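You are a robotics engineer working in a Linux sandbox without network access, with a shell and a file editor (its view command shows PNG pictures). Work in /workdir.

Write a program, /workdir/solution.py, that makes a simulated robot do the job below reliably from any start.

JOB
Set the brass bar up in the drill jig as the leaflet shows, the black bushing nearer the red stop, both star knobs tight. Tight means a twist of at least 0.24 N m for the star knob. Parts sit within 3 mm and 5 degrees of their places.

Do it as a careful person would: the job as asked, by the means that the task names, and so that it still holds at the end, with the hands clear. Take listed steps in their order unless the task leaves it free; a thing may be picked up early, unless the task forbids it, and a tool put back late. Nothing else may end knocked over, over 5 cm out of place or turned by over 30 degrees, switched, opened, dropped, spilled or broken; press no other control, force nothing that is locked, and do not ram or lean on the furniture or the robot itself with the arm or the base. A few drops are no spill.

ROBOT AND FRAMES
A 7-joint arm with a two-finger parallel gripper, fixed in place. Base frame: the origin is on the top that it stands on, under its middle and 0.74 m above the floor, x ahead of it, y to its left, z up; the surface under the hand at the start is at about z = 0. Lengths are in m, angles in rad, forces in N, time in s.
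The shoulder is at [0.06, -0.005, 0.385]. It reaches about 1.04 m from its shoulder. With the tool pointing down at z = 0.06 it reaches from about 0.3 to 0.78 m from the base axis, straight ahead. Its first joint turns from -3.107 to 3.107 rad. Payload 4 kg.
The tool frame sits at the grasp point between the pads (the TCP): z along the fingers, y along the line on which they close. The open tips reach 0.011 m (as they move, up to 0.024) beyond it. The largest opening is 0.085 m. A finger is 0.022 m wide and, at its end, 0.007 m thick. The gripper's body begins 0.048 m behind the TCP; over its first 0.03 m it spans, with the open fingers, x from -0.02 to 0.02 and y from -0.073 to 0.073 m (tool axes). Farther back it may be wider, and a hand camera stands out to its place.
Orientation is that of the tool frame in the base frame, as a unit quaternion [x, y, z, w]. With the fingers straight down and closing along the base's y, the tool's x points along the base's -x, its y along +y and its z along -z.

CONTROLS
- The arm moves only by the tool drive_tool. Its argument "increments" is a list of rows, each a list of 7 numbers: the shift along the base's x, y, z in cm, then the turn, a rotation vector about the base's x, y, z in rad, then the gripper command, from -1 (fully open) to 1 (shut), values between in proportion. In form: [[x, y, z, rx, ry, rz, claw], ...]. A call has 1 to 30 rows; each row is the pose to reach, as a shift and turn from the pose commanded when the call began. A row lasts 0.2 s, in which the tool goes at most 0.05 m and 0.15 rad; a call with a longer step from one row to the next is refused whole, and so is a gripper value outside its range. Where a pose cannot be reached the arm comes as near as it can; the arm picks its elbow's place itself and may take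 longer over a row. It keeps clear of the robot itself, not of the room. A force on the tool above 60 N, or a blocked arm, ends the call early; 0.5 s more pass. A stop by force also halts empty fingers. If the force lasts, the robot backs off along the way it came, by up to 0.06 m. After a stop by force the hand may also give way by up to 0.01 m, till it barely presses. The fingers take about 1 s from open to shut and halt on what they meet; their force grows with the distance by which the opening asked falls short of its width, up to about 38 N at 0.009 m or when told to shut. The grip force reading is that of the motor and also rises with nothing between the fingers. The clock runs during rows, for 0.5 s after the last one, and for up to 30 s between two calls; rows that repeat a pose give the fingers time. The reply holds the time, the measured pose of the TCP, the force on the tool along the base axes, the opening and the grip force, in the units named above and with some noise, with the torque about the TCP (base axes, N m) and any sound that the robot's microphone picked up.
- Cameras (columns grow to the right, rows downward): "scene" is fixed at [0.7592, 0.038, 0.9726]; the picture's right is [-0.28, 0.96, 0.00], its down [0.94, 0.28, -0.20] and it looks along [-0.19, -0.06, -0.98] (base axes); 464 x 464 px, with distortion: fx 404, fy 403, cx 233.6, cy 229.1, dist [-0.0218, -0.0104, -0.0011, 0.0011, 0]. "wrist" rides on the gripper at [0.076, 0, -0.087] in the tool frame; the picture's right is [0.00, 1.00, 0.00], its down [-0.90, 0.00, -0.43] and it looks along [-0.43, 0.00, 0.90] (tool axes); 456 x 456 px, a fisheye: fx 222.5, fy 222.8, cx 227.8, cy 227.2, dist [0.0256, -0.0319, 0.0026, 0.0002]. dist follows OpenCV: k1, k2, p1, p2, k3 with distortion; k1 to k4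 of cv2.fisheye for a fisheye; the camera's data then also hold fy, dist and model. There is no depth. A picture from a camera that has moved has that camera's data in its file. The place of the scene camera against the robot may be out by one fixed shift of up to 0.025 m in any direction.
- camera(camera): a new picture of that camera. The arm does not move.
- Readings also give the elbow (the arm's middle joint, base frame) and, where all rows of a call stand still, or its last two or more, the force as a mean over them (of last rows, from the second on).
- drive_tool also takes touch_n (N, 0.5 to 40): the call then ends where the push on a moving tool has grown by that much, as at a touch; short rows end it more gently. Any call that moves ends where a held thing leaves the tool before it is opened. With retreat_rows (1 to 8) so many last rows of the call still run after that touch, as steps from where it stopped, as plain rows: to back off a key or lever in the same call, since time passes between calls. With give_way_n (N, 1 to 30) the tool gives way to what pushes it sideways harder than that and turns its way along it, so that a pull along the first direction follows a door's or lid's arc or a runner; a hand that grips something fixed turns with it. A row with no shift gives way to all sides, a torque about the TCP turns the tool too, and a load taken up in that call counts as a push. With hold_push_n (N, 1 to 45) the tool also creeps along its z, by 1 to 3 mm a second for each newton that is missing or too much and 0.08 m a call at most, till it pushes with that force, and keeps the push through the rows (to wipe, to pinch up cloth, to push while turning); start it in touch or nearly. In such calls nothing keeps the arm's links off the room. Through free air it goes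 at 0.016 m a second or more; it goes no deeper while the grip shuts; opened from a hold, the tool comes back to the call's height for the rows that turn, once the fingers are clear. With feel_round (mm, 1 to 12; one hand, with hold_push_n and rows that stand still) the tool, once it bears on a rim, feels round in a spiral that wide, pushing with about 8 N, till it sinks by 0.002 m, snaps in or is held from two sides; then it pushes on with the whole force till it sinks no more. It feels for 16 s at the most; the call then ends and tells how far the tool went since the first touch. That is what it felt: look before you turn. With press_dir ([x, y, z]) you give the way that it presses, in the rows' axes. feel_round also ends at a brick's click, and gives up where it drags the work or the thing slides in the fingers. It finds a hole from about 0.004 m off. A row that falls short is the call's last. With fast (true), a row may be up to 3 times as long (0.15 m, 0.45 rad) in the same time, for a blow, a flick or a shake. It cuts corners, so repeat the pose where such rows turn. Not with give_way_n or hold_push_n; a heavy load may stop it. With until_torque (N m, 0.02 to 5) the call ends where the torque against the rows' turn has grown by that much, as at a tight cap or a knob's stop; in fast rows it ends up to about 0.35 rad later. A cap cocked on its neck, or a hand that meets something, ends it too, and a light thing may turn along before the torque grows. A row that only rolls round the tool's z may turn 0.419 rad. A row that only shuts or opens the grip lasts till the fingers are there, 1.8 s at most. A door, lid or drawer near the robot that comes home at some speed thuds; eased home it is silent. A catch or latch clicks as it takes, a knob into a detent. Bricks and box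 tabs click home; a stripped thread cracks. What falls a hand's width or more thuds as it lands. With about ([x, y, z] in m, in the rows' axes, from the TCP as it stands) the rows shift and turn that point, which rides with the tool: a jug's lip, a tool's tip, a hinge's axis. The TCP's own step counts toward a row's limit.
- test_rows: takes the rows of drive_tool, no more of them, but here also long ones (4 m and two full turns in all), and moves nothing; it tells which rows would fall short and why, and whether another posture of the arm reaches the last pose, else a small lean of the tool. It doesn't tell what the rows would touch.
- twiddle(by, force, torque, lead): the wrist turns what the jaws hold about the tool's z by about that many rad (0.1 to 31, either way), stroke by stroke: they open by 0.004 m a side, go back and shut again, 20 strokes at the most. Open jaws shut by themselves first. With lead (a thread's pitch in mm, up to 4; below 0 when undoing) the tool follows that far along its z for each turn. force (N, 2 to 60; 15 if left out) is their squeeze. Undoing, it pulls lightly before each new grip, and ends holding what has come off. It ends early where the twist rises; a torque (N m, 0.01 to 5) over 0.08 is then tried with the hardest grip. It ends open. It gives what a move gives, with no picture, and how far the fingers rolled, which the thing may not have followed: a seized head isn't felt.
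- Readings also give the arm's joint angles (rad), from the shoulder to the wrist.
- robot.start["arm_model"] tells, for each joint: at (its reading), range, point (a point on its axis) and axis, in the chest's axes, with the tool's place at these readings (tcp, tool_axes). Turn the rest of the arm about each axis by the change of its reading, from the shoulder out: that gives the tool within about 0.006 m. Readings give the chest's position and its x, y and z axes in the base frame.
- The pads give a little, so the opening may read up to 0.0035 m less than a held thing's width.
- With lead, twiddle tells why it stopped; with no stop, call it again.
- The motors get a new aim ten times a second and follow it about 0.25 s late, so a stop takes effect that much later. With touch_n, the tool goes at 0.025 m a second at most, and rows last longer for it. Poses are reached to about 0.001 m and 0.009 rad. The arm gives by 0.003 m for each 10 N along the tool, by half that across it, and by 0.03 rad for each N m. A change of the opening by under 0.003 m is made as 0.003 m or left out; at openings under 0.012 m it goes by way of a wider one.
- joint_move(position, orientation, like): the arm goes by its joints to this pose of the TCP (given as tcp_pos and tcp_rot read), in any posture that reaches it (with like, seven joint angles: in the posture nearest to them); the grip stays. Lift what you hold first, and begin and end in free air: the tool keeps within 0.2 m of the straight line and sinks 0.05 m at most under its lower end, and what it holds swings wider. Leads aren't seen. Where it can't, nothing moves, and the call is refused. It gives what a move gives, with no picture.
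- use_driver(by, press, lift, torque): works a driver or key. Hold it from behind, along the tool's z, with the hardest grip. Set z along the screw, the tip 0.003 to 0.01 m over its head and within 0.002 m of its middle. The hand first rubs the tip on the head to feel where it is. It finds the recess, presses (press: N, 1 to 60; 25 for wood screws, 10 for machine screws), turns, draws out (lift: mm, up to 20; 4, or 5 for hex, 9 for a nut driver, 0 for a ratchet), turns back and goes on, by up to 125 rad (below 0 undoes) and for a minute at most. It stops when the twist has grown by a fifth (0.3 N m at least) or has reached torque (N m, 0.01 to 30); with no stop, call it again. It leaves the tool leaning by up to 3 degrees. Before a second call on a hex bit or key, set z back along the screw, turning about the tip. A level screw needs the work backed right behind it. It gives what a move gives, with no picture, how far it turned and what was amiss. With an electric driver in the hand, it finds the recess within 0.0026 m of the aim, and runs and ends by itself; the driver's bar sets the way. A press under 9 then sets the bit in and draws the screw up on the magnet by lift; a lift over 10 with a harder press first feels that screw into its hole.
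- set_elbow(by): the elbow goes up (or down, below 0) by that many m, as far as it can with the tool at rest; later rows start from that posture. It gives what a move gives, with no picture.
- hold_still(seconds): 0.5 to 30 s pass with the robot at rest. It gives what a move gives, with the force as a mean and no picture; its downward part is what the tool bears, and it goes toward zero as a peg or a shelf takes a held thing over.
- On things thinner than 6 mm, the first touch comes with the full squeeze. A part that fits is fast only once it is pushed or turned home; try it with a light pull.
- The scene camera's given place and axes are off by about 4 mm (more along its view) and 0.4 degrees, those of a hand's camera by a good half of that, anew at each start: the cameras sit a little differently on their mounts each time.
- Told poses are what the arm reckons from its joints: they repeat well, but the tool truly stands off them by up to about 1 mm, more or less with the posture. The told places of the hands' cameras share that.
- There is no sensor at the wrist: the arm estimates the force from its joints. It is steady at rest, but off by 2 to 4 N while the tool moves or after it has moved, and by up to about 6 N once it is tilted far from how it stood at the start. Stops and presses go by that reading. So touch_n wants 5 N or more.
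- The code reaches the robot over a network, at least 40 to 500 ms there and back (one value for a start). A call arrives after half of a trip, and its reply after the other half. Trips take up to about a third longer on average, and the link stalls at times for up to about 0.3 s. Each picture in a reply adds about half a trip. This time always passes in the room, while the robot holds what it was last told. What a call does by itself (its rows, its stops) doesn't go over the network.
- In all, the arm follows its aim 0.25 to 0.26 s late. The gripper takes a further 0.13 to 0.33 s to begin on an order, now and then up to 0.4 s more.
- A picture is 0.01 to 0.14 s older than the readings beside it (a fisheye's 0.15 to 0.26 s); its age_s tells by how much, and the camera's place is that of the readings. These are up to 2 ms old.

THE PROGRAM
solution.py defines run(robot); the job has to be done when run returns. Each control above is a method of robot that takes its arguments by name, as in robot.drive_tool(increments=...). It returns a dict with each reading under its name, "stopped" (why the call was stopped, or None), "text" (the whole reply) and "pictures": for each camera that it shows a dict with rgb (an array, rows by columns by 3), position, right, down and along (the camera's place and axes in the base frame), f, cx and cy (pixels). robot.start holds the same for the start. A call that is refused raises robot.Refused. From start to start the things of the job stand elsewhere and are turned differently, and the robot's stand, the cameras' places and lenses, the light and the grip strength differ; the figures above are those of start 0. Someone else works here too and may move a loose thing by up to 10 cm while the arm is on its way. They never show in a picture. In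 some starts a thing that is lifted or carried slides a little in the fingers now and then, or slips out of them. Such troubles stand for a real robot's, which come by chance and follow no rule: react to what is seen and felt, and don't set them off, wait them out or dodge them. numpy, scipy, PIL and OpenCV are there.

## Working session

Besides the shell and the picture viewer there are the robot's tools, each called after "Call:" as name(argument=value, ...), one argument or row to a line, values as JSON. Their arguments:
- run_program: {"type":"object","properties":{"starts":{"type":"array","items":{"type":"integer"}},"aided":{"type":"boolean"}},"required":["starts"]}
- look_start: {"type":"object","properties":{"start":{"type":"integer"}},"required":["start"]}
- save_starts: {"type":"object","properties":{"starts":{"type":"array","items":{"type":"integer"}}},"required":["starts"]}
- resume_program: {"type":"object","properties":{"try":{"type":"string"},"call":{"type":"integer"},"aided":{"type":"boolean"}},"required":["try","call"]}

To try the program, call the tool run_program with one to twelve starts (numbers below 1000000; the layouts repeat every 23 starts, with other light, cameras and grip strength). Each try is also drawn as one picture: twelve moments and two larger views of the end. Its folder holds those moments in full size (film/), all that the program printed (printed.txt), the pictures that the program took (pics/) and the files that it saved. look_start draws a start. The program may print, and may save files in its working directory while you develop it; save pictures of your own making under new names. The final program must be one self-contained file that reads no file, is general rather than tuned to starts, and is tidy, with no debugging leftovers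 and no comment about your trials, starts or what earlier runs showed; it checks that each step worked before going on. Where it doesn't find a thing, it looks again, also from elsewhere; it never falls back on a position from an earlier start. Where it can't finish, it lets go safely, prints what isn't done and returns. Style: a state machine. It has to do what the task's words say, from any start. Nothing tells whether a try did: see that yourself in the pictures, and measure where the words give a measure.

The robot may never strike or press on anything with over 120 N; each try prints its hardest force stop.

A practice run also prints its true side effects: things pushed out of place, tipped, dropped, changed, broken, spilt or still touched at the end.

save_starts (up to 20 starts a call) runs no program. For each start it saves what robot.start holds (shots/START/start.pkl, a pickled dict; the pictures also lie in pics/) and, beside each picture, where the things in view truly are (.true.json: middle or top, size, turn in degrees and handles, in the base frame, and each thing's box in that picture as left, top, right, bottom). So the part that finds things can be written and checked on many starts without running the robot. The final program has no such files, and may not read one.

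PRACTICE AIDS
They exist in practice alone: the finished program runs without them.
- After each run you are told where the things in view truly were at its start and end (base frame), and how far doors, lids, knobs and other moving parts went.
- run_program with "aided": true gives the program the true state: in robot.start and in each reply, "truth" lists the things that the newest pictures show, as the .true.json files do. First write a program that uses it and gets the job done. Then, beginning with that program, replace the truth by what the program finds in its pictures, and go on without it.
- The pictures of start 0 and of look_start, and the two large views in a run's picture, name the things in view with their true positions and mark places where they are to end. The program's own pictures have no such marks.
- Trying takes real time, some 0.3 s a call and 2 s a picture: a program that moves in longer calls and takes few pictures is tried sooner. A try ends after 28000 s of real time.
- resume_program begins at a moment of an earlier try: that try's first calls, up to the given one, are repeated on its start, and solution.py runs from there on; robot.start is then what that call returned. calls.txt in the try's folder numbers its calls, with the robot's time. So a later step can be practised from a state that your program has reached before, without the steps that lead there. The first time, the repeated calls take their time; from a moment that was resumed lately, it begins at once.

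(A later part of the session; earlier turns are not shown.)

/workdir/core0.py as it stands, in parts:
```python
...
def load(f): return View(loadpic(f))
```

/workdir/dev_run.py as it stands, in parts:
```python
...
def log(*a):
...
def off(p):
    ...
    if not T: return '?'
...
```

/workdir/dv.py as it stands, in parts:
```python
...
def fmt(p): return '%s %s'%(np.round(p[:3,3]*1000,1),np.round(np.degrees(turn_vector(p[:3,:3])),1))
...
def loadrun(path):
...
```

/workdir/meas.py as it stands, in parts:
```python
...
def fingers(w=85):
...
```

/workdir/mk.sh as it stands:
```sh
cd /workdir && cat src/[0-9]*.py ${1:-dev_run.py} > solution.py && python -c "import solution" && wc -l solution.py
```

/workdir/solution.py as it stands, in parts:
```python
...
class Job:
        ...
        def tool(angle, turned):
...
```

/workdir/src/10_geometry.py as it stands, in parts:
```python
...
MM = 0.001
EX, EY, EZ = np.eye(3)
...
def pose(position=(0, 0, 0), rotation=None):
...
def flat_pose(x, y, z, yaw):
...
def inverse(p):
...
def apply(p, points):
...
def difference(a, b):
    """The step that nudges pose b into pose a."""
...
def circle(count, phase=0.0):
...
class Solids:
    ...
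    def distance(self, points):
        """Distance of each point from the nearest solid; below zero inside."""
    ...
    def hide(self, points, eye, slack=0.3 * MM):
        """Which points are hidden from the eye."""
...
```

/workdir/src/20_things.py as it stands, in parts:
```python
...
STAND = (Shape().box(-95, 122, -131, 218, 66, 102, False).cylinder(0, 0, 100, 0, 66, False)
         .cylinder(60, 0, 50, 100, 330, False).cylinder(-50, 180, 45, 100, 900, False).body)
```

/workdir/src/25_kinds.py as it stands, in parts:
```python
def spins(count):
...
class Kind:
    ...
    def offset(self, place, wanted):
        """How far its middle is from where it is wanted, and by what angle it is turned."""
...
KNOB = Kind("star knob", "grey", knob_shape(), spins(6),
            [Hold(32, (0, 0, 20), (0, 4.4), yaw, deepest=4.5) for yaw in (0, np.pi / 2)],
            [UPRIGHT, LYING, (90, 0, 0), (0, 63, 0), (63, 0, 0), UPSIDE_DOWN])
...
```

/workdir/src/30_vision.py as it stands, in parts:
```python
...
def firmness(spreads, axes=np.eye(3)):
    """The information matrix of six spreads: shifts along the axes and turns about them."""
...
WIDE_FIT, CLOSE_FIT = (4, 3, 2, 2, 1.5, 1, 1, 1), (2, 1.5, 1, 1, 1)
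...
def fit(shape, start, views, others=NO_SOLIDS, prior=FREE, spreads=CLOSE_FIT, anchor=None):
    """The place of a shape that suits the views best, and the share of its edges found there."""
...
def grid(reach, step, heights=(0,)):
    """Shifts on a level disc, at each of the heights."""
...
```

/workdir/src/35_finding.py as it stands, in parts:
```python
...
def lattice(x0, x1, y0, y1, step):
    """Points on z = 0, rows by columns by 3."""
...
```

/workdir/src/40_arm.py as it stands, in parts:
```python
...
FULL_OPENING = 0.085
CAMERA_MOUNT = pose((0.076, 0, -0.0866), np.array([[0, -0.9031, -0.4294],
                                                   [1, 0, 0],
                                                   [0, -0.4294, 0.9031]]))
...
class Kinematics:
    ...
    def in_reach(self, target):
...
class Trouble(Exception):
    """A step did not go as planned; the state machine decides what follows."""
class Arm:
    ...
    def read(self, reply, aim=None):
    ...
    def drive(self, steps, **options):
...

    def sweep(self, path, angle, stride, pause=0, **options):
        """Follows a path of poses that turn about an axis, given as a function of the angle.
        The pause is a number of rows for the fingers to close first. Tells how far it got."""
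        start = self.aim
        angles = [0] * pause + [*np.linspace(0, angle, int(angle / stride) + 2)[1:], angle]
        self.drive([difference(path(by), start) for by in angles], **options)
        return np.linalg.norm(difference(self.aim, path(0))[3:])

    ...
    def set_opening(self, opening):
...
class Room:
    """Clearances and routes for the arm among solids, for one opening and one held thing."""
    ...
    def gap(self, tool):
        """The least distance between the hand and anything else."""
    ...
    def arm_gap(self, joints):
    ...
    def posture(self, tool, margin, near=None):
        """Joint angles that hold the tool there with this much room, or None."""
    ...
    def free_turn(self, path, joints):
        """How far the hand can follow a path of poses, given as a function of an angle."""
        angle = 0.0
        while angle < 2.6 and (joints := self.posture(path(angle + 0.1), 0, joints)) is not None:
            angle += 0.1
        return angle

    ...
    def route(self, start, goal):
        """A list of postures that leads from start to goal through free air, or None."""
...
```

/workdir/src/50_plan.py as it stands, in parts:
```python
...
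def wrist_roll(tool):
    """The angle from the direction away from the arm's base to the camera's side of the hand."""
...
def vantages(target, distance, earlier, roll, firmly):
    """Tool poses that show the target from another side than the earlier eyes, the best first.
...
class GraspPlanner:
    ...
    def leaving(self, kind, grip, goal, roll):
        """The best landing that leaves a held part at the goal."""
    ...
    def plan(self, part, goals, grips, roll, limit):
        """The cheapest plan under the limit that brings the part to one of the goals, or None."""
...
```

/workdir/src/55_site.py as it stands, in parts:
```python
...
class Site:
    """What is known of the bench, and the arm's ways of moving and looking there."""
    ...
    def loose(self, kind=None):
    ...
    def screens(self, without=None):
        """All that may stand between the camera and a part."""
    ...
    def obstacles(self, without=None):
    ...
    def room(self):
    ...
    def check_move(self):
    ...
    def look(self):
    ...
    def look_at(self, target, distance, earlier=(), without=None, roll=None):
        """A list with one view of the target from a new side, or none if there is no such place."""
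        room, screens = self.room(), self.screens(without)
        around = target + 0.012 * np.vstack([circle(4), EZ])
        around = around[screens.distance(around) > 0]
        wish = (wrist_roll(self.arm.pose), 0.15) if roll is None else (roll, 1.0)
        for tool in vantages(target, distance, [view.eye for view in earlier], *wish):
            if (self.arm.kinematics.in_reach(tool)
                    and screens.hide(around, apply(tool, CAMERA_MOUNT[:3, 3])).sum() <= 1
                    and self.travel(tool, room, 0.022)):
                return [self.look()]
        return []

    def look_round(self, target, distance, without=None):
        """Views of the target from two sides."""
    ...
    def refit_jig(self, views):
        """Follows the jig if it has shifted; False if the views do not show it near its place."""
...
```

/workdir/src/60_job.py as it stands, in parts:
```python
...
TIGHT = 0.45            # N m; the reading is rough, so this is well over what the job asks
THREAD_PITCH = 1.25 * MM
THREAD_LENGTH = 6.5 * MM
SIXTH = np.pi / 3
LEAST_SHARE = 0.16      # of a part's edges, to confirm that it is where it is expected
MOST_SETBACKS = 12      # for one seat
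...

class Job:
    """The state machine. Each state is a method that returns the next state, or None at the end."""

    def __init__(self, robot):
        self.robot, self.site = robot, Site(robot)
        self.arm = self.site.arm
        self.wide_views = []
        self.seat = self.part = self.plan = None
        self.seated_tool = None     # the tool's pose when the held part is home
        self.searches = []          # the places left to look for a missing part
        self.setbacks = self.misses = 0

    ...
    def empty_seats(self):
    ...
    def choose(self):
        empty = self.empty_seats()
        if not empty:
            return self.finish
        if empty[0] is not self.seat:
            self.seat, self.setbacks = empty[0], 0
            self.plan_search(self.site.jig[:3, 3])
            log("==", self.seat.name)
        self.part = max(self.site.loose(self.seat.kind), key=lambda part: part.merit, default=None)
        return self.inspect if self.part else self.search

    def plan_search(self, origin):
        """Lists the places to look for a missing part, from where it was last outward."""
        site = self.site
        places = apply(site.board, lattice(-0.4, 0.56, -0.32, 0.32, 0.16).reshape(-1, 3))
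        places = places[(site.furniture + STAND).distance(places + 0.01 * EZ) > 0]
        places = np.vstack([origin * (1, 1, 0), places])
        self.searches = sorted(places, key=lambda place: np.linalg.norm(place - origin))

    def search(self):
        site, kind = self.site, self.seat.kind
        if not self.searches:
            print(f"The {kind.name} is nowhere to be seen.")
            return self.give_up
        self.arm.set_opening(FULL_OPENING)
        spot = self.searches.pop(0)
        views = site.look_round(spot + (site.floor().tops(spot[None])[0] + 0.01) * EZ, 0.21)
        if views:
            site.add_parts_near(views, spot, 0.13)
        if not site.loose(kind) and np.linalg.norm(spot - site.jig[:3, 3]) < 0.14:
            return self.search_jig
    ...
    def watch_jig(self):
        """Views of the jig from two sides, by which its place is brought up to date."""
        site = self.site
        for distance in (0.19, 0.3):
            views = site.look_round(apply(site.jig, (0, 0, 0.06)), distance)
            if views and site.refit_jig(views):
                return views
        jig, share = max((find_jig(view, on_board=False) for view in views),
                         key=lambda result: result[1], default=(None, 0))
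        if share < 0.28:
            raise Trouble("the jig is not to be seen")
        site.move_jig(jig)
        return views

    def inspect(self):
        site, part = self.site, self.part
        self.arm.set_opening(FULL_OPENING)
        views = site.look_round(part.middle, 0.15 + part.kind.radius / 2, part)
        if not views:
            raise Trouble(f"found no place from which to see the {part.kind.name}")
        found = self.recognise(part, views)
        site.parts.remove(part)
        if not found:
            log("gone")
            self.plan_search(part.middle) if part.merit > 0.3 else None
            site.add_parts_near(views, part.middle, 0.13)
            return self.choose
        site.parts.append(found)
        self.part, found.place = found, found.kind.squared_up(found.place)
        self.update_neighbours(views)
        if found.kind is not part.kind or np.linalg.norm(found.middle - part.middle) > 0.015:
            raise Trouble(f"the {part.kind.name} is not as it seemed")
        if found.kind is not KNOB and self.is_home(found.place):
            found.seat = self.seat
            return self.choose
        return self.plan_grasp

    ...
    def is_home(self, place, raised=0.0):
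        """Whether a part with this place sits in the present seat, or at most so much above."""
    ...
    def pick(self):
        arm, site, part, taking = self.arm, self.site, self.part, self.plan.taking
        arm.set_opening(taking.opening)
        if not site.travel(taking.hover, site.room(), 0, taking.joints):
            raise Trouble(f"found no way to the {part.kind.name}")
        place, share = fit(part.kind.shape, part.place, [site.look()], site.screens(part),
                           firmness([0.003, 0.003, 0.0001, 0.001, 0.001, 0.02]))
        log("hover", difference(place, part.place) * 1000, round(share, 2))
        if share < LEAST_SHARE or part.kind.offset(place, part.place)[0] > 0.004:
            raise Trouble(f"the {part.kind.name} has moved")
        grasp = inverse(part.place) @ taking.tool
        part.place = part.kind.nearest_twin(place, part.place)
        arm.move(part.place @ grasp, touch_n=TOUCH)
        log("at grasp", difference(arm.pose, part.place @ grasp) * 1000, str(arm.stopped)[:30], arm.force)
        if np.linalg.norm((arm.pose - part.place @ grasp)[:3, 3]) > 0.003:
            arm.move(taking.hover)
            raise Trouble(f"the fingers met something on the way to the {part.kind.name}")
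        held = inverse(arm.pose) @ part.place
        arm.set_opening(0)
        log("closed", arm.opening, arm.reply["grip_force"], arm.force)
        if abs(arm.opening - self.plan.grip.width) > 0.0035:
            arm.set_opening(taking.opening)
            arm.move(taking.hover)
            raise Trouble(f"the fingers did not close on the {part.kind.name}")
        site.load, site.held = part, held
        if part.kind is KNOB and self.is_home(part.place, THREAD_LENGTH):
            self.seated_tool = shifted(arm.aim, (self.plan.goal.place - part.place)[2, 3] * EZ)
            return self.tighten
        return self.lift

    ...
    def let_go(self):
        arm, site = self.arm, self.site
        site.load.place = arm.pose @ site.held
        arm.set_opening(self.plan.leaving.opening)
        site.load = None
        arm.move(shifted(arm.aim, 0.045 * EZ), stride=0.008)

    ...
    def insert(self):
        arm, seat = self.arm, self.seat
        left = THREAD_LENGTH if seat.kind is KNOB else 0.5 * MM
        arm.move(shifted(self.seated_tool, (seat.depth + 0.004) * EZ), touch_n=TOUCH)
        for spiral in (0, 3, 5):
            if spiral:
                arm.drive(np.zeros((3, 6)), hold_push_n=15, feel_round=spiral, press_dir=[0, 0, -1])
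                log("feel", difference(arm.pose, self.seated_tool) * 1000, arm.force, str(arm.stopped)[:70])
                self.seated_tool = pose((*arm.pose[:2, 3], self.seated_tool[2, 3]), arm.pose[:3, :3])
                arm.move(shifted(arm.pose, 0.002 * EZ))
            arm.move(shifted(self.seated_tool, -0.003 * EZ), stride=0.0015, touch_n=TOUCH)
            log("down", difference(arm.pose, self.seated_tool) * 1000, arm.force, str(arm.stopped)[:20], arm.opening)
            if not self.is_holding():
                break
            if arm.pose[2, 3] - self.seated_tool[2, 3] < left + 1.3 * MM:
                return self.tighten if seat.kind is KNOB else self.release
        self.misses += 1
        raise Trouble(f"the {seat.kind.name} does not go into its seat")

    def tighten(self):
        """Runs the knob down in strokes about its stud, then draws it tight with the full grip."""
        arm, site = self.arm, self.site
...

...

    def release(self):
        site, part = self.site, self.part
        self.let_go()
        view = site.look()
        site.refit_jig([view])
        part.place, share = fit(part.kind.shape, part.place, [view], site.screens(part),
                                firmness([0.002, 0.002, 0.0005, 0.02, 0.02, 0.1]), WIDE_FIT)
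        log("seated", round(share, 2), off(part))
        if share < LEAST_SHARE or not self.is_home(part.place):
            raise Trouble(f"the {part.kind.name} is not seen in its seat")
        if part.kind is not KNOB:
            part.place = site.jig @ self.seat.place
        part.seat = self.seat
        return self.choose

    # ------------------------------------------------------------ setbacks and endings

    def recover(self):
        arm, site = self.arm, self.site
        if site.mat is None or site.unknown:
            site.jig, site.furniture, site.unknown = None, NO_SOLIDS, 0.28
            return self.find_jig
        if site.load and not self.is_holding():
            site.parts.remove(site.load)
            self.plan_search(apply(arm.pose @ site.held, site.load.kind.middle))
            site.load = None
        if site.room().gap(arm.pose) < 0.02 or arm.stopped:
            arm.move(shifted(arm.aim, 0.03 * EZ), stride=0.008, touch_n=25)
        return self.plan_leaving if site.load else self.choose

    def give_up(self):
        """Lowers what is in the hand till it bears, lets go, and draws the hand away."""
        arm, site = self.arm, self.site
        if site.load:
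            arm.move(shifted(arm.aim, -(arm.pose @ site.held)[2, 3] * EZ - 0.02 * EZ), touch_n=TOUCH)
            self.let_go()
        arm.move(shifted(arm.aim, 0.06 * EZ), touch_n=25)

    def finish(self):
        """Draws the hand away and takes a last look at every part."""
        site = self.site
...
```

```bash
cd /workdir && grep survey runs/015_start0/log.txt | tr '(' '\n' | cut -c1-100; grep -E "furniture|calibration" runs/015_start0/log.txt | cut -c1-150; echo; sed -n '/== first star/,/== second/p' runs/015_start3/log.txt | grep -E "stroke|draw" | cut -c1-150 | sed -n '1,5p;16,30p'; echo; sed -n '/== first star/,$p' runs/015_start6/log.txt | grep -E "tighten|release|==|insert" | cut -c1-170 | awk 'NR<8 || (NR>18 && NR<62)'
```

```text
41|75 survey: found [
'bushi', 0.69, 0.81, 'T[-0.8 -0.2  0.4]/0'), 
'vee b', 0.45, 0.45, 'T[-0.8 -0.   0. ]/0'), 
'star ', 0.49, 0.49, 'T[-1.6  1.8  0.6]/0'), 
'vee b', 0.37, 0.3, 'T[-1.2 -0.3 -2.6]/12'), 
'star ', 0.54, 0.54, 'T[-0.4  0.2 -1. ]/0'), 
'black', 0.55, 0.37, 'T[-0.7 -0.4 -0.6]/0'), 
'gold ', 0.41, 0.42, 'T[-1.1  0.7 -0.6]/0')]
5|6 find_furniture: furniture [ 87.6 264.9   0. ] [ 0. -0. -0.] 0.6
5|6 find_furniture: furniture [637.5  63.6  -1.3] [0.  0.  0.1] 0.72
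23|48 calibrate_camera: calibration [ 0.3 -0.6 -1.8] [-0.3 -0.2  0. ] [440.4 -44.6   0. ] [-0.1  0.1 44.9] 0.52
23|48 calibrate_camera: furniture [ 62.4 265.5  -0. ] [-0.  -0.   0.2] 0.6
23|48 calibrate_camera: furniture [635.6  66.8   0.8] [ 0.  -0.   0.2] 0.72

291|642 tighten: stroke 2.09 2.09 0.0324 [1.8 1.3 0.1] [-0.19, 0.34, 0.14] None
295|657 tighten: stroke 2.09 4.19 0.0324 [ 0.2  0.5 -0.7] [0.01, -0.01, 0.09] None
299|671 tighten: stroke 2.09 6.28 0.0324 [ 1.9  2.8 -1.8] [0.05, 0.13, 0.2] None
303|686 tighten: stroke 2.09 8.38 0.0324 [ 1.   0.9 -0.5] [-0.17, 0.06, 0.15] None
307|698 tighten: stroke 2.09 10.47 0.0324 [1.9 2.  1.2] [-0.28, 0.31, 0.14] None
351|841 tighten: stroke 2.09 33.51 0.0324 [2.1 0.4 1. ] [-0.18, 0.1, 0.3] None
355|854 tighten: stroke 2.09 35.6 0.0324 [2.4 1.2 0. ] [-0.15, 0.28, 0.14] None
359|868 tighten: stroke 2.09 37.7 0.0324 [ 2.1  0.9 -0.5] [-0.29, 0.17, 0.13] None
363|877 tighten: stroke 0.3 38.0 0.0324 [ 0.4  0.9 -0.8] [-0.12, 0.23, 0.06] stopped in row 4: the torque grew by the amount asked; the c
365|885 tighten: draw 0.7 38.4 0.0316 [ 1.8 -0.4  1. ] [-0.11, -0.04, 0.5] None
369|898 tighten: stroke -1.32 38.48 0.032 [ 0.   2.1 -0.2] [-0.2, 0.25, -0.04] stopped in row 2: the torque grew by the amount asked; the c
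371|904 tighten: draw -1.25 38.54 0.0324 [ 1.8 -0.2 -0.4] [0.13, 0.08, 0.14] stopped in row 12: the torque grew by the amount asked; the 
410|988 tighten: stroke 0.37 0.37 0.0316 [ 1.4  0.9 -0.1] [-0.02, 0.23, -0.11] stopped in row 4: the torque grew by the amount asked; the c
412|993 tighten: draw 0.38 0.38 0.0316 [ 1.8  1.8 -0.4] [-0.38, 0.09, 0.05] stopped in row 11: the torque grew by the amount asked; the 

267|565 choose: == first star knob
293|623 insert: down [ 0.3 -0.3  6.4 -0.3  3.5  0.5] [-0.3 -1.3  0.8] stopped in row 6: th 0.0323
293|623 tighten: window -2.600000000000001 2.350000000000001 0.00641562953620875
295|628 tighten: stroke 2.09 2.09 0.0323 [-0.3 -3.9 -0.9] [0.31, -0.16, 0.06] None
299|639 tighten: stroke 0.45 2.55 0.0323 [0.7 0.7 0.5] [0.02, 0.08, 0.05] stopped in row 4: the torque grew by the amount asked; the c
301|647 tighten: draw 0.85 2.95 0.0323 [ 1.3 -1.6 -0.1] [0.27, 0.15, -0.03] None
305|659 tighten: stroke 0.85 5.04 0.0323 [ 0.8 -2.3 -0.3] [0.36, 0.07, -0.09] None
351|807 tighten: stroke -0.23 27.0 0.0323 [ 0.1 -1.8  0.6] [0.15, -0.3, 0.13] None
355|819 tighten: stroke -0.72 28.6 0.0323 [-0.2 -0.9  0.2] [0.28, 0.05, -0.09] stopped in row 13: the torque grew by the amount asked; the 
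357|826 tighten: draw -0.32 29.0 0.0323 [ 1.5 -1.4 -0.2] [0.42, 0.09, 0.0] None
361|838 tighten: stroke -1.1 30.32 0.0323 [ 0.8 -1.4  0.8] [0.29, 0.05, 0.04] stopped in row 10: the torque grew by the amount asked; the 
363|846 tighten: draw -0.7 30.72 0.0323 [ 0.6 -1.5 -1.4] [0.38, 0.01, 0.11] None
367|856 tighten: stroke -0.71 31.75 0.0323 [ 0.3 -2.4 -0.1] [0.56, 0.05, 0.12] stopped in row 8: the torque grew by the amount asked; the c
369|864 tighten: draw -0.31 32.15 0.0323 [ 0.7 -2.2 -0.1] [0.41, 0.0, -0.15] None
373|877 tighten: stroke -0.31 34.25 0.0323 [ 1.6 -1.5  0. ] [0.56, -0.03, 0.05] None
377|890 tighten: stroke -0.31 36.34 0.0323 [ 6.1 -4.   0.2] [0.47, 0.27, 0.0] None
381|901 tighten: stroke -0.57 38.18 0.0312 [-0.8 -1.8  0. ] [0.41, -0.38, -0.24] stopped in row 14: the torque grew by the amount asked; the 
383|911 tighten: draw -0.17 38.58 0.0323 [-0.8 -2.1 -1. ] [0.18, -0.03, 0.16] None
387|920 tighten: stroke -2.25 38.59 0.0323 [-0.6 -1.9 -1. ] [0.04, -0.18, -0.32] stopped in row 2: the torque grew by the amount asked; the c
389|928 tighten: draw -1.85 38.99 0.032 [ 1.5 -1.  -1.9] [0.11, 0.04, 0.29] None
391|932 tighten: TROUBLE the star knob does not come tight
406|962 tighten: window -2.0000000000000004 2.350000000000001 0
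408|965 tighten: stroke 0.27 0.27 0.0312 [ 2.4 -1.9 -0.6] [0.15, 0.09, -0.03] stopped in row 3: the torque grew by the amount asked; the c
410|973 tighten: draw 0.67 0.67 0.032 [ 3.3 -1.2  0. ] [0.04, -0.03, 0.25] None
414|983 tighten: stroke -1.28 0.82 0.0317 [-0.1  0.6 -0.1] [0.02, -0.16, -0.27] stopped in row 3: the torque grew by the amount asked; the c
416|992 tighten: draw -0.88 1.22 0.032 [-1.2 -1.  -0.6] [0.09, -0.21, 0.12] None
420|1000 tighten: stroke -1.8 1.34 0.0312 [-1.4 -1.5  0.4] [0.24, -0.23, -0.37] stopped in row 3: the torque grew by the amount asked; the c
422|1008 tighten: draw -1.4 1.74 0.032 [ 1.4 -5.2 -1.4] [0.26, 0.09, 0.2] None
424|1012 tighten: TROUBLE the star knob does not come tight
438|1052 tighten: window -2.600000000000001 1.2500000000000002 0
440|1055 tighten: stroke 0.05 0.05 0.0323 [ 2.4 -1.2  1.1] [0.25, 0.3, -0.24] stopped in row 2: the torque grew by the amount asked; the c
442|1063 tighten: draw 0.45 0.45 0.032 [ 1.6 -1.8 -0.4] [0.35, 0.16, 0.42] None
446|1073 tighten: stroke -1.63 0.47 0.0323 [ 0.7 -2.   0.9] [0.23, 0.21, -0.08] stopped in row 2: the torque grew by the amount asked; the c
448|1080 tighten: draw -1.23 0.87 0.0317 [ 2.5 -0.9  0.9] [0.33, 0.08, 0.33] None
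452|1093 tighten: stroke -1.98 1.17 0.032 [ 0.8 -1.7 -1.2] [0.32, 0.24, -0.29] stopped in row 3: the torque grew by the amount asked; the c
454|1101 tighten: draw -1.58 1.57 0.0323 [-2.2 -1.9 -1.4] [0.43, -0.08, 0.33] None
456|1105 tighten: TROUBLE the star knob does not come tight
469|1129 tighten: window -2.600000000000001 2.350000000000001 0
471|1131 tighten: stroke 0.06 0.06 0.0323 [ 1.8 -0.5 -0.4] [-0.12, 0.05, -0.19] stopped in row 2: the torque grew by the amount asked; the c
473|1139 tighten: draw 0.26 0.26 0.0312 [ 0.9 -2.4 -2. ] [0.56, 0.04, -0.23] stopped in row 18: the torque grew by the amount asked; the 
477|1144 release: jig [ 0.2 -0.4  0.   0.   0.  -7.2] 0.43
477|1144 release: seated 0.29 T[ 0.4  0.4 -2.1]/0
477|1144 release: home? 1.7 0.9 0.0
477|1144 choose: == second star knob
531|1250 insert: down [ 0.1 -0.4  6.6  0.1  1.6  5. ] [ 1.2 -1.4 -0.2] stopped in row 9: th 0.0323
531|1250 tighten: window -2.600000000000001 2.350000000000001 0.006604446310371007
533|1256 tighten: stroke 2.09 2.09 0.0323 [-0.5 -5.  -1. ] [0.39, 0.08, -0.03] None
537|1266 tighten: stroke 0.5 2.59 0.0323 [ 1.3 -0.5 -1.6] [-0.03, 0.32, 0.08] stopped in row 4: the torque grew by the amount asked; the c
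539|1274 tighten: draw 0.9 2.99 0.0323 [ 0.4 -1.3  0.2] [0.22, 0.06, 0.09] None
543|1287 tighten: stroke 0.9 5.09 0.0323 [-0.5 -2.7 -0.3] [0.11, 0.24, 0.15] None
```

```bash
cd /workdir && cat > v4.py <<'EOF'
from dv import *
d=loadrun('runs/015_start6')
for v in d['views']:
    if v.call>285 and v.call<485 and v.state in('align','pick','release'):
        print(v.call,v.state,[{k:x for k,x in t.items() if k not in('box','size','name')} for t in v.truth if t['name']=='star knob' and t['centre'][2]>0.05], [t['yaw'] for t in v.truth if t['name']=='jig base'], round(np.degrees(np.arctan2(v.tool[1,0],v.tool[0,0]))))
for i in range(379,392):
    n,k,r=d['calls'][i]; R=Rotation.from_quat(r['tcp_rot']).as_matrix(); print(i,n,len(k.get('increments',[])),k.get('until_torque'),round(np.degrees(np.arctan2(R[1,0],R[0,0])),1),r['gripper_width'],r['grip_force'],r['ft_torque'],str(r['stopped'])[:30],r['text'].split('chest axes')[-1][60:200])
EOF
python v4.py; cat runs/012_start0/printed.txt | cut -c1-200 | tail -30; tail -40 runs/012_start0/solution.py | cut -c1-220
```

```text
288 align [{'centre': [0.28, -0.304, 0.128], 'yaw': -60.0, 'tilt': 1, 'foot_top_z': [0.115, 0.141]}] [0.0] -60
291 align [{'centre': [0.28, -0.304, 0.106], 'yaw': -60.0, 'tilt': 1, 'foot_top_z': [0.093, 0.12]}] [0.0] -60
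404 pick [{'centre': [0.28, -0.305, 0.088], 'yaw': -82.0, 'tilt': 0, 'foot_top_z': [0.075, 0.101]}] [0.0] 67
436 pick [{'centre': [0.28, -0.305, 0.088], 'yaw': -85.0, 'tilt': 0, 'foot_top_z': [0.075, 0.101]}] [0.0] 155
467 pick [{'centre': [0.28, -0.305, 0.088], 'yaw': -86.0, 'tilt': 0, 'foot_top_z': [0.075, 0.101]}] [0.0] -117
477 release [{'centre': [0.28, -0.305, 0.088], 'yaw': -86.0, 'tilt': 0, 'foot_top_z': [0.075, 0.101]}] [0.0] -131
379 drive_tool 3 None 78.1 0.0323 19.3 [-0.06, -0.01, -0.06] None 
380 drive_tool 16 0.25 -27.3 0.0312 17.9 [0.41, -0.38, -0.24] stopped in row 14: the torque  d in row 14: the torque grew by the amount asked; the commanded pose is now the measured one
381 drive_tool 3 None -26.7 0.0445 0.1 [0.31, -0.3, -0.01] None 
382 drive_tool 26 0.45 -49.5 0.0323 20.5 [0.18, -0.03, 0.16] None 
383 drive_tool 3 None -49.5 0.044 0.0 [0.32, -0.15, -0.09] None 
384 drive_tool 16 None 70.5 0.044 0.1 [0.1, 0.1, -0.04] None 
385 drive_tool 3 None 70.4 0.0323 20.0 [0.05, -0.08, -0.05] None 
386 drive_tool 16 0.25 69.1 0.0323 19.5 [0.04, -0.18, -0.32] stopped in row 2: the torque g d in row 2: the torque grew by the amount asked; the commanded pose is now the measured one
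387 drive_tool 3 None 69.2 0.044 0.0 [0.02, -0.19, -0.08] None 
388 drive_tool 26 0.45 47.0 0.032 20.9 [0.11, 0.04, 0.29] None 
389 drive_tool 3 None 46.5 0.0435 0.0 [0.14, 0.07, -0.03] None 
390 drive_tool 7 None 46.5 0.0435 0.0 [0.32, 0.0, -0.14] None 
391 drive_tool 3 None 46.5 0.0848 0.0 [0.32, 0.01, -0.14] None 
import numpy as np
K="joints allow a turn about the tool's z of"
def run(robot):
    out=[]
    def show(tag,r):
        k=[t for t in r.get('truth',[]) if t['name']=='star knob' and t['centre'][2]>0.07]
        j=[t for t in r.get('truth',[]) if t['name']=='jig base']
        extra=[l for l in r['text'].split('\n') if not any(l.startswith(p) for p in('time','tcp','wrist','ft_','grip','joint','elbow','chest','mean'))]
        out.append('%s t=%s z=%s q7=%s tq=%s F=%s w=%s knob=%s jig=%s %s'%(tag,r['time'],r['tcp_pos'][2],r['joint angles'][6],r['ft_torque'],r['wrist_force'],r['gripper_width'],k and (k[0]['yaw'],k[0]['centre'][2]),j and
        return r
    def roll(a,claw,n=None,**o):
        n=n or int(abs(a)/0.35)+1
        return robot.drive_tool(increments=[[0,0,0,0,0,-a*(i+1)/n,claw] for i in range(n)],**o)
    def grip(c): return robot.drive_tool(increments=[[0,0,0,0,0,0,c]]*2)
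    robot.camera(camera='wrist')
    r=grip(-0.13)
    r=roll(r[K][1]+0.5,-0.13); r=grip(1); r=roll(5.0,1); r=grip(-0.13); r=roll(-3.5,-0.13); r=grip(1); robot.camera(camera='wrist'); r=show('x',roll(2.3,1))
    for i in range(30):
        r=show('roll',roll(0.06,1,2))
        if i%3==2:
            r=show('   hold',robot.hold_still(seconds=1)); r=show('   open',grip(-0.13)); r=show('   shut',grip(1))
    open('log.txt','w').write('\n'.join(out))
```

```bash
cd /workdir && for s in 0 3 6 10; do grep -E "closed" runs/015_start$s/log.txt | awk '{printf "%s/%s ", $4,$5}'; echo; done; cut -c1-170 runs/012_start0/log.txt | head -44; python - <<'EOF'
import pickle
d=pickle.load(open('/workdir/runs/015_start6/data.pkl','rb'))
print([[round(x,3) for x in r] for r in d['calls'][382][1]['increments'][6:11]])
EOF
```

```text
0.0441/37.2 0.0441/37.2 0.0101/37.6 
0.044/21.6 0.044/22.1 0.01/22.3 0.0196/21.9 0.058/21.7 0.02/21.9 0.02/21.7 0.0324/21.5 0.0324/22.2 0.0324/22.1 0.0324/21.5 
0.044/20.3 0.044/20.4 0.0099/20.7 0.0195/20.9 0.0579/20.7 0.02/20.2 0.02/20.8 0.0323/20.5 0.0323/20.8 0.0323/20.2 0.0323/20.8 0.0323/20.8 0.0323/20.9 0.0323/20.5 0.0323/20.6 0.0323/20.8 0.0323/21.4 0.0323/20.7 0.0323/20.7 
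0.0442/26.7 0.0442/26.7 0.0099/26.6 0.0195/26.4 0.0579/26.8 0.0198/26.6 0.0195/26.6 0.0323/26.6 0.0323/26.6 0.0323/26.7 0.0323/26.8 0.0323/26.5 
x t=610.3 z=0.1107 q7=-1.527 tq=[0.07, 0.13, -0.08] F=[-0.6, 0.1, 0.0] w=0.032 knob=(-74.0, 0.088) jig=45.0 []
roll t=611.4 z=0.1107 q7=-1.562 tq=[0.15, 0.08, -0.16] F=[-0.8, -0.9, -0.4] w=0.032 knob=(-77.0, 0.088) jig=45.0 []
roll t=612.4 z=0.1107 q7=-1.597 tq=[-0.02, 0.04, -0.14] F=[-0.4, -0.2, -0.2] w=0.032 knob=(-80.0, 0.088) jig=45.0 []
roll t=613.4 z=0.1107 q7=-1.632 tq=[0.02, 0.01, -0.04] F=[-0.3, -0.7, -0.5] w=0.032 knob=(-83.0, 0.088) jig=45.0 []
   hold t=615.0 z=0.1107 q7=-1.632 tq=[0.01, 0.01, -0.04] F=[-0.4, -0.5, -0.5] w=0.032 knob=(-83.0, 0.088) jig=45.0 []
   open t=616.6 z=0.1107 q7=-1.637 tq=[0.05, -0.08, -0.04] F=[-0.8, -0.6, -0.7] w=0.0484 knob=(-84.0, 0.088) jig=45.0 []
   shut t=618.3 z=0.1108 q7=-1.639 tq=[0.06, -0.08, -0.02] F=[-0.8, -0.6, -0.3] w=0.032 knob=(-84.0, 0.088) jig=45.0 []
roll t=619.3 z=0.1108 q7=-1.672 tq=[0.05, -0.08, -0.05] F=[0.0, -0.6, -0.8] w=0.032 knob=(-87.0, 0.088) jig=45.0 []
roll t=620.3 z=0.1108 q7=-1.709 tq=[-0.02, -0.01, -0.06] F=[0.1, -0.9, -0.2] w=0.032 knob=(-91.0, 0.088) jig=45.0 []
roll t=621.3 z=0.1107 q7=-1.745 tq=[-0.15, -0.01, -0.04] F=[0.0, -0.1, -0.5] w=0.032 knob=(-94.0, 0.088) jig=45.0 []
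   hold t=622.9 z=0.1107 q7=-1.745 tq=[-0.14, 0.0, -0.07] F=[0.2, -0.1, -0.8] w=0.032 knob=(-94.0, 0.088) jig=45.0 []
   open t=624.3 z=0.1107 q7=-1.745 tq=[-0.15, 0.0, -0.07] F=[0.2, 0.0, -0.8] w=0.0484 knob=(-94.0, 0.088) jig=45.0 []
   shut t=626.1 z=0.1108 q7=-1.745 tq=[-0.14, 0.01, -0.08] F=[0.2, 0.0, -0.5] w=0.032 knob=(-94.0, 0.088) jig=45.0 []
roll t=627.2 z=0.1108 q7=-1.782 tq=[-0.06, 0.03, 0.03] F=[0.5, 0.4, -0.9] w=0.032 knob=(-97.0, 0.088) jig=45.0 []
roll t=628.2 z=0.1108 q7=-1.82 tq=[-0.03, 0.08, -0.05] F=[0.5, -0.9, -1.7] w=0.032 knob=(-101.0, 0.088) jig=45.0 []
roll t=629.2 z=0.1108 q7=-1.861 tq=[-0.04, 0.11, -0.03] F=[0.6, -0.5, -1.0] w=0.032 knob=(-104.0, 0.088) jig=45.0 []
   hold t=630.9 z=0.1108 q7=-1.861 tq=[-0.05, 0.12, -0.06] F=[0.5, -0.4, -1.1] w=0.032 knob=(-104.0, 0.088) jig=45.0 []
   open t=632.3 z=0.1107 q7=-1.861 tq=[-0.06, 0.11, -0.02] F=[0.4, -0.4, -1.1] w=0.0484 knob=(-104.0, 0.088) jig=45.0 []
   shut t=634.1 z=0.1109 q7=-1.862 tq=[-0.04, 0.11, -0.02] F=[0.4, -0.4, -0.7] w=0.032 knob=(-104.0, 0.088) jig=45.0 []
roll t=635.1 z=0.1108 q7=-1.897 tq=[-0.05, 0.13, -0.1] F=[0.6, -0.1, -1.1] w=0.032 knob=(-108.0, 0.088) jig=45.0 []
roll t=636.1 z=0.1108 q7=-1.936 tq=[-0.01, 0.15, -0.11] F=[0.5, -0.5, -1.3] w=0.032 knob=(-111.0, 0.088) jig=45.0 []
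roll t=637.2 z=0.1108 q7=-1.977 tq=[-0.01, 0.2, -0.06] F=[0.5, -1.0, -0.1] w=0.032 knob=(-115.0, 0.088) jig=45.0 []
   hold t=638.8 z=0.1108 q7=-1.977 tq=[0.0, 0.21, -0.08] F=[0.7, -0.9, -0.5] w=0.032 knob=(-115.0, 0.088) jig=45.0 []
   open t=640.2 z=0.1108 q7=-1.977 tq=[0.01, 0.19, -0.08] F=[0.7, -1.0, -0.6] w=0.0484 knob=(-115.0, 0.088) jig=45.0 []
   shut t=641.8 z=0.1109 q7=-1.977 tq=[-0.01, 0.2, -0.08] F=[0.7, -0.8, -0.2] w=0.032 knob=(-115.0, 0.088) jig=45.0 []
roll t=642.9 z=0.1109 q7=-2.014 tq=[0.04, 0.2, -0.06] F=[0.7, -0.8, -0.3] w=0.032 knob=(-118.0, 0.088) jig=45.0 []
roll t=643.9 z=0.1109 q7=-2.07 tq=[0.11, 0.08, -0.1] F=[-0.2, -1.4, -0.6] w=0.032 knob=(-121.0, 0.088) jig=45.0 []
roll t=644.9 z=0.1109 q7=-2.112 tq=[0.06, 0.12, -0.07] F=[0.0, -0.4, 0.1] w=0.032 knob=(-125.0, 0.088) jig=45.0 []
   hold t=646.6 z=0.1109 q7=-2.112 tq=[0.06, 0.12, -0.1] F=[-0.3, -0.4, 0.2] w=0.032 knob=(-125.0, 0.088) jig=45.0 []
   open t=648.0 z=0.1109 q7=-2.112 tq=[0.06, 0.13, -0.1] F=[-0.2, -0.5, 0.1] w=0.0484 knob=(-125.0, 0.088) jig=45.0 []
   shut t=649.6 z=0.111 q7=-2.114 tq=[0.04, 0.1, -0.12] F=[-0.4, -0.4, 0.5] w=0.032 knob=(-125.0, 0.088) jig=45.0 []
roll t=650.6 z=0.111 q7=-2.152 tq=[-0.11, 0.07, -0.06] F=[-0.5, -0.8, 0.4] w=0.032 knob=(-128.0, 0.088) jig=45.0 []
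roll t=651.6 z=0.1109 q7=-2.194 tq=[-0.03, 0.08, -0.05] F=[-0.4, -0.5, 0.3] w=0.032 knob=(-132.0, 0.088) jig=45.0 []
roll t=652.7 z=0.1109 q7=-2.231 tq=[0.03, -0.09, 0.06] F=[-0.6, -0.8, -0.1] w=0.032 knob=(-135.0, 0.088) jig=45.0 []
   hold t=654.3 z=0.1109 q7=-2.232 tq=[0.04, -0.08, 0.01] F=[-0.7, -0.7, 0.1] w=0.032 knob=(-135.0, 0.088) jig=45.0 []
   open t=655.7 z=0.1109 q7=-2.239 tq=[0.08, -0.05, -0.02] F=[-0.2, -0.7, -0.2] w=0.0484 knob=(-135.0, 0.088) jig=45.0 []
   shut t=657.3 z=0.111 q7=-2.239 tq=[0.05, -0.07, -0.03] F=[-0.3, -0.5, 0.2] w=0.032 knob=(-135.0, 0.088) jig=45.0 []
roll t=658.4 z=0.111 q7=-2.276 tq=[0.02, -0.11, 0.11] F=[-0.3, -0.2, -0.6] w=0.032 knob=(-138.0, 0.088) jig=45.0 []
roll t=659.4 z=0.111 q7=-2.314 tq=[-0.09, -0.13, 0.13] F=[-0.3, -0.4, -0.7] w=0.032 knob=(-141.0, 0.088) jig=45.0 []
roll t=660.4 z=0.111 q7=-2.361 tq=[-0.12, -0.02, 0.06] F=[-0.5, -1.2, 0.5] w=0.032 knob=(-145.0, 0.088) jig=45.0 []
   hold t=662.0 z=0.1109 q7=-2.363 tq=[-0.37, -0.15, 0.19] F=[-1.0, 1.3, 0.5] w=0.032 knob=(-145.0, 0.088) jig=45.0 []
   open t=663.5 z=0.1109 q7=-2.363 tq=[-0.03, -0.13, -0.04] F=[-1.0, -0.5, -0.3] w=0.0484 knob=(-145.0, 0.088) jig=45.0 []
   shut t=665.1 z=0.1111 q7=-2.363 tq=[-0.04, -0.13, 0.02] F=[-1.2, -0.1, 0.2] w=0.032 knob=(-145.0, 0.088) jig=45.0 []
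roll t=666.1 z=0.111 q7=-2.402 tq=[0.38, 0.08, -0.09] F=[-0.2, -2.3, 0.4] w=0.032 knob=(-148.0, 0.088) jig=45.0 []
[[0.026, 0.015, -0.012, 0.001, -0.001, -0.0, 1.0], [0.026, 0.015, -0.012, 0.001, -0.001, -0.0, 1.0], [0.029, 0.021, -0.012, 0.001, -0.001, -0.024, 1.0], [0.032, 0.026, -0.012, 0.001, -0.001, -0.047, 1.0], [0.035, 0.032, -0.012, 0.001, -0.001, -0.071, 1.0]]
```

```bash
cd /workdir && cat > slides.py <<'EOF'
import re,sys,glob,numpy as np
for f in sys.argv[1:]:
    seat=''; n=0; fs=0
    for l in open(f+'/log.txt'):
        if '==' in l: seat=l.split('==')[1].strip()
        if ': held' in l:
            m=re.search(r'T\[(.*?)\]/(\d+)',l); n+=1
            if not m: continue
            o=np.array(m[1].split(),float)
            if np.linalg.norm(o)>2.6: print(f[-8:],seat,l.strip()[:200])
            elif 'SLID' in l: fs+=1
        if 'left the tool' in l or 'slipped' in l: print(f[-8:],seat,l.strip()[:100])
    print(f,n,'false slides',fs)
EOF
python slides.py runs/015_start*; cat > v5.py <<'EOF'
from dv import *
d=loadrun('runs/015_start0'); v=d['views'][0]
class R: start={**d['start'],'pictures':{'wrist':{'position':np.zeros(3)}}}
s=Site(R); s.board=s.jig=d['views'][1].jig; room=s.room()
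for t in ((0.47, 0.05, 0), (0.3, 0.1, 0), (0.08, 0.12, 0)):
    target=apply(s.board,t); c=[0,0,0,0]
    for i,tool in enumerate(vantages(target,0.42,[],wrist_roll(s.arm.pose),0.15)):
        if not s.arm.kinematics.in_reach(tool): c[0]+=1; continue
        if room.gap(tool)<0.022: c[1]+=1; continue
        j=room.posture(tool,0.022)
        if j is None: c[2]+=1; continue
        break
    print(t,i,c,fmt(tool),room.gap(s.arm.pose),room.arm_gap(s.arm.joints), STAND.gap(apply(tool,room.points)))
EOF
python v5.py
```

```text
runs/015_start0 9 false slides 2
runs/015_start10 27 false slides 13
5_start3 first star knob 393|950 carry: TROUBLE a move was stopped: the held thing left the tool; the commanded pose is now t
runs/015_start3 28 false slides 9
runs/015_start6 29 false slides 6
(0.47, 0.05, 0) 12 [12, 0, 0, 0] [704.8 306.6 337.6] [-42.3 157.7   6.4] 0.05281929648806449 0.052969245985483304 0.4434523188745134
(0.3, 0.1, 0) 1 [0, 1, 0, 0] [637.4 172.2 327.9] [-45.  167.8  25.4] 0.05281929648806449 0.052969245985483304 0.4176580478801739
(0.08, 0.12, 0) 4 [0, 4, 0, 0] [380.1  79.6 338.1] [-42.3 157.7   6.4] 0.05281929648806449 0.052969245985483304 0.1440653221257303
```

```bash
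cd /workdir && cat >> v5.py <<'EOF'
    print(j, s.arm.joints, room.route(s.arm.joints,j)); sc=s.screens(); around=target + 0.012 * np.vstack([circle(4), EZ]); around=around[sc.distance(around)>0]; print(len(around), sc.hide(around,apply(tool,CAMERA_MOUNT[:3,3])))
print([(n,k) for n,k,r in d['calls'][:6]])
EOF
python v5.py
```

```text
(0.47, 0.05, 0) 12 [12, 0, 0, 0] [704.8 306.6 337.6] [-42.3 157.7   6.4] 0.05281929648806449 0.052969245985483304 0.4434523188745134
[ 0.61  0.85  0.46  0.87 -0.43  1.2  -2.85] [ 0.04  0.53  0.7   1.46 -0.35  1.28 -2.46] [array([ 0.61,  0.85,  0.46,  0.87, -0.43,  1.2 , -2.85])]
5 [False False False False False]
(0.3, 0.1, 0) 1 [0, 1, 0, 0] [637.4 172.2 327.9] [-45.  167.8  25.4] 0.05281929648806449 0.052969245985483304 0.4176580478801739
[ 0.09  0.73 -0.1   1.09 -0.24  1.28 -2.72] [ 0.04  0.53  0.7   1.46 -0.35  1.28 -2.46] [array([ 0.09,  0.71, -0.1 ,  1.03, -0.24,  1.36, -2.74]), array([ 0.09,  0.73, -0.1 ,  1.09, -0.24,  1.28, -2.72])]
3 [ True  True False]
(0.08, 0.12, 0) 4 [0, 4, 0, 0] [380.1  79.6 338.1] [-42.3 157.7   6.4] 0.05281929648806449 0.052969245985483304 0.1440653221257303
[ 0.12 -0.05 -0.01  2.2  -0.17  0.72 -2.64] [ 0.04  0.53  0.7   1.46 -0.35  1.28 -2.46] [array([ 0.12, -0.05, -0.01,  2.2 , -0.17,  0.72, -2.64])]
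3 [ True  True False]
[('hold_still', {'seconds': 0.5}), ('camera', {'camera': 'wrist'}), ('joint_move', {'position': [0.7048318858390916, 0.3066441919978716, 0.33763079999313594], 'like': [0.6054929715678318, 0.847381511826269, 0.46494298376384874, 0.8666317558945172, -0.4281613443054762, 1.1998784006614245, -2.8545157558646466], 'orientation': [-0.25591278621627145, 0.9550795204661496, 0.038677434748720985, 0.1443461515885792]}), ('hold_still', {'seconds': 0.5}), ('camera', {'camera': 'wrist'}), ('joint_move', {'position': [0.48008577508704836, -0.03238832560637796, 0.1665387191415815], 'like': [0.2610196657881243, 0.6362617183834458, 0.1782225688616308, 1.9220355320260096, 0.3207886063185364, 0.6512233470245142, -0.9009587909403021], 'orientation': [0.9550795204661393, -0.2559127862162718, 0.038677434748682286, 0.14434615158865652]})]
```

```bash
cd /workdir && python - <<'EOF'
p='src/60_job.py'; s=open(p).read()
a=s.index('    def tighten(self):'); b=s.index('    # ------------------------------------------------------------ setbacks')
s=s[:a]+'''    def release(self):
        site, part = self.site, self.part
        self.let_go()
        view = site.look()
        site.refit_jig([view])
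        part.place, share = fit(part.kind.shape, part.place, [view], site.screens(part),
                                firmness([0.002, 0.002, 0.0005, 0.02, 0.02, 0.1]), WIDE_FIT)
        log("seated", round(share, 2), off(part))
        if share < LEAST_SHARE or not self.is_home(part.place):
            raise Trouble(f"the {part.kind.name} is not seen in its seat")
        if part.kind is not KNOB:
            part.place = site.jig @ self.seat.place
        part.seat = self.seat
        return self.choose

    # ------------------------------------------------------------ screwing a knob down

    def start_thread(self):
        """Finds how far the hand can go round the stud, and makes a first stroke without letting go."""
        arm, site = self.arm, self.site
        self.part.place, site.load = arm.aim @ site.held, None
        self.thread = thread = Thread(self.part.place, arm.aim, arm.pose[2, 3] - self.seated_tool[2, 3])
        room = Room(arm.kinematics, site.obstacles(self.part), self.plan.grip.width + KNOB_CLEARANCE)
        behind, thread.end = (room.free_turn(lambda angle: thread.tool(sense * angle, np.inf), arm.joints)
                              for sense in (-1, 1))
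        thread.stroke = max((angle for angle in STROKES if angle <= behind + thread.end), default=0)
        log("window", round(behind, 1), round(thread.end, 1), round(thread.drop * 1000, 1))
        if not thread.stroke:
            raise Trouble("there is no room to turn the star knob")
        self.turn_knob(thread.end, 0.14)
        return self.run_down

    def run_down(self):
        if self.thread.turned > MOST_TURN:
            self.let_go()
            raise Trouble("the star knob does not come tight")
        held_back = self.stroke(self.thread.stroke, self.plan.grip.width - 0.004, 0.14)
        return self.draw_tight if held_back else self.run_down

    def draw_tight(self):
        """It is tight when, twice running, it withstands the full grip or the set twist."""
        tight = all(self.stroke(STROKES[0], 0, 0.03) for _ in range(2))
        return self.release if tight else self.run_down

    def stroke(self, angle, opening, stride):
        """Takes a new grip and turns; True if the knob held back."""
        arm, thread = self.arm, self.thread
        back = thread.angle + angle - thread.end
        if back > 0:
            thread.angle -= arm.sweep(lambda by: thread.tool(-by, 0), back, 0.14)
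            self.site.check_move()
        arm.set_opening(opening)
        if abs(arm.opening - self.plan.grip.width) > 0.0035:
            self.let_go()
            raise Trouble("the star knob is not between the fingers")
        return self.turn_knob(angle, stride)

    def turn_knob(self, angle, stride):
        """Turns, lets go and looks; True if the twist rose or the knob stayed behind the fingers."""
        arm, site, thread, knob = self.arm, self.site, self.thread, self.part
        before = thread.tool(0, 0)
        done = arm.sweep(lambda by: thread.tool(by, by), angle, stride, until_torque=TIGHT)
        twist_rose = arm.stopped is not None
        torque = arm.reply["ft_torque"][2]
        thread.angle, thread.turned = thread.angle + done, thread.turned + done
        arm.set_opening(self.plan.grip.width + KNOB_CLEARANCE)
        followed = thread.tool(0, 0) @ inverse(before) @ knob.place
        view, screens = site.look(), site.screens(knob)
        prior = firmness([0.001, 0.001, 0.0001, 0.002, 0.002, 0.2])
        starts = search(KNOB.shape, followed @ spins(72)[:12], grid(0.002, 0.001), [view], screens)
        knob.place, share = max((fit(KNOB.shape, start, [view], screens, prior) for start, _ in starts[:4]),
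                                key=lambda result: result[1])
        lag = KNOB.offset(knob.place, followed)[1]
        log("stroke", round(done, 2), round(thread.turned, 1), "lag", round(np.degrees(lag)), round(share, 2), "tz", torque, twist_rose, "yaw", round(np.degrees(np.arctan2(knob.place[1, 0], knob.place[0, 0])) % 60), [t["yaw"] % 60 for t in TRUTH[0] if t["name"] == "star knob" and np.linalg.norm(t["centre"] - knob.middle) < 0.01], off(knob))
        return twist_rose or lag > SIXTH / 4

'''+s[b:]
s=s.replace("return self.tighten if","return self.start_thread if").replace("return self.tighten\n","return self.start_thread\n")
s=s.replace('''        site.load.place = arm.pose @ site.held
        arm.set_opening(self.plan.leaving.opening)
''','''        if site.load:
            site.load.place = arm.pose @ site.held
            arm.set_opening(self.plan.leaving.opening)
''')
s=s.replace('''SIXTH = np.pi / 3
''','''MOST_TURN = 60          # rad, well over what the thread takes
SIXTH = np.pi / 3
STROKES = SIXTH * np.array([0.5, 1.5, 2.5])     # a knob that follows these looks different after
KNOB_CLEARANCE = 0.013  # by which the fingers open to go back round a knob
''')
s=s.replace('''class Job:
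''','''class Thread:
    """The hand's way round a stud. Angles count clockwise from where the knob was set on."""

    def __init__(self, knob, tool, drop):
        self.stud, self.drop = pose(knob[:3, 3]), max(0, drop)
        self.grasp = inverse(self.stud) @ tool
        self.angle = 0.0                # of the hand
        self.turned = 0.0               # in all strokes
        self.end = self.stroke = 0.0    # the hand's last angle, and the longest stroke up to it

    def tool(self, by, advance):
        """The tool's pose that much further round, with the knob turned on by the advance."""
        sunk = min(self.drop, (self.turned + advance) * THREAD_PITCH / (2 * np.pi))
        return self.stud @ flat_pose(0, 0, -sunk, -self.angle - by) @ self.grasp


class Job:
''')
s=s.replace("self.seat = self.part = self.plan = None","self.seat = self.part = self.plan = self.thread = None")
s=s.replace("((0.47, 0.05, 0), (0.3, 0.1, 0), (0.08, 0.12, 0))","((0.47, 0.05, 0.01), (0.3, 0.1, 0.01), (0.08, 0.12, 0.01))")
s=s.replace('''        for distance in (0.19, 0.3):
            views = site.look_round(apply(site.jig, (0, 0, 0.06)), distance)''','''        for distance in (0.15, 0.26):
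            views = site.look_round(apply(site.jig, (0, 0, 0.105)), distance)''')
s=s.replace('''        empty = self.empty_seats()
        if not empty:
            return self.finish
        if empty[0] is not self.seat:
            self.seat, self.setbacks = empty[0], 0
            self.plan_search(self.site.jig[:3, 3])
            log("==", self.seat.name)
        self.part = max(self.site.loose(self.seat.kind), key=lambda part: part.merit, default=None)
        return self.inspect if self.part else self.search

    def plan_search(self, origin):
        """Lists the places to look for a missing part, from where it was last outward."""
        site = self.site
        places = apply(site.board, lattice(-0.4, 0.56, -0.32, 0.32, 0.16).reshape(-1, 3))
        places = places[(site.furniture + STAND).distance(places + 0.01 * EZ) > 0]
        places = np.vstack([origin * (1, 1, 0), places])
        self.searches = sorted(places, key=lambda place: np.linalg.norm(place - origin))

    def search(self):
        site, kind = self.site, self.seat.kind
        if not self.searches:
            print(f"The {kind.name} is nowhere to be seen.")
            return self.give_up
        self.arm.set_opening(FULL_OPENING)
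        spot = self.searches.pop(0)
''','''        empty = self.empty_seats()
        if not empty:
            return self.finish
        if empty[0] is not self.seat:
            self.seat, self.setbacks = empty[0], 0
            log("==", self.seat.name)
        home = apply(self.site.jig @ self.seat.place, self.seat.kind.middle)
        self.part = max(self.site.loose(self.seat.kind), default=None,
                        key=lambda part: part.merit + (np.linalg.norm(part.middle - home) < 0.03))
        return self.inspect if self.part else self.search

    def plan_search(self, kind, origin):
        """Lists the places to look for a missing part, from where it was last outward."""
        site = self.site
        places = apply(site.board, lattice(-0.4, 0.56, -0.32, 0.32, 0.16).reshape(-1, 3))
        places = places[(site.furniture + STAND).distance(places + 0.01 * EZ) > 0]
        places = np.vstack([origin * (1, 1, 0), places])
        self.searches[kind] = sorted(places, key=lambda place: np.linalg.norm(place - origin))

    def search(self):
        site, kind = self.site, self.seat.kind
        if kind not in self.searches:
            self.plan_search(kind, apply(site.board, (0.15, 0, 0)))
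        if not self.searches[kind]:
            print(f"The {kind.name} is nowhere to be seen.")
            return self.give_up
        self.arm.set_opening(FULL_OPENING)
        spot = self.searches[kind].pop(0)
''')
s=s.replace("self.searches = []          # the places left to look for a missing part","self.searches = {}          # for each kind of part, the places left to look for one")
s=s.replace("            self.plan_search(part.middle) if part.merit > 0.3 else None\n","            if part.merit > 0.3:\n                self.plan_search(part.kind, part.middle)\n")
s=s.replace("self.plan_search(apply(arm.pose @ site.held, site.load.kind.middle))","self.plan_search(site.load.kind, apply(arm.pose @ site.held, site.load.kind.middle))")
open(p,'w').write(s)
p='src/55_site.py'; s=open(p).read()
s=s.replace("around[screens.distance(around) > 0]","around[screens.distance(around) > MM]")
open(p,'w').write(s)
p='src/40_arm.py'; s=open(p).read()
s=s.replace('''    def sweep(self, path, angle, stride, pause=0, **options):
        """Follows a path of poses that turn about an axis, given as a function of the angle.
        The pause is a number of rows for the fingers to close first. Tells how far it got."""
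        start = self.aim
        angles = [0] * pause + [*np.linspace(0, angle, int(angle / stride) + 2)[1:], angle]
        self.drive([difference(path(by), start) for by in angles], **options)
''','''    def sweep(self, path, angle, stride, **options):
        """Follows poses round an axis, given as a function of the angle. Tells how far it got."""
        angles = [*np.linspace(0, angle, int(angle / stride) + 2)[1:], angle]
        self.drive([difference(path(by), self.aim) for by in angles], **options)
''').replace("while angle < 2.6 and","while angle < 2.65 and")
open(p,'w').write(s)
EOF
sh mk.sh; grep -n "" runs/015_start6/calls.txt | sed -n 285,296p
```

```text
2000 solution.py
285:285 607.4 s camera
286:286 613.2 s joint_move
287:287 614.5 s hold_still
288:288 614.8 s camera
289:289 617.3 s drive_tool
290:290 618.5 s hold_still
291:291 618.7 s camera
292:292 620.6 s drive_tool
293:293 622.7 s drive_tool
294:294 624.4 s drive_tool
295:295 628.4 s drive_tool
296:296 630.3 s drive_tool
```

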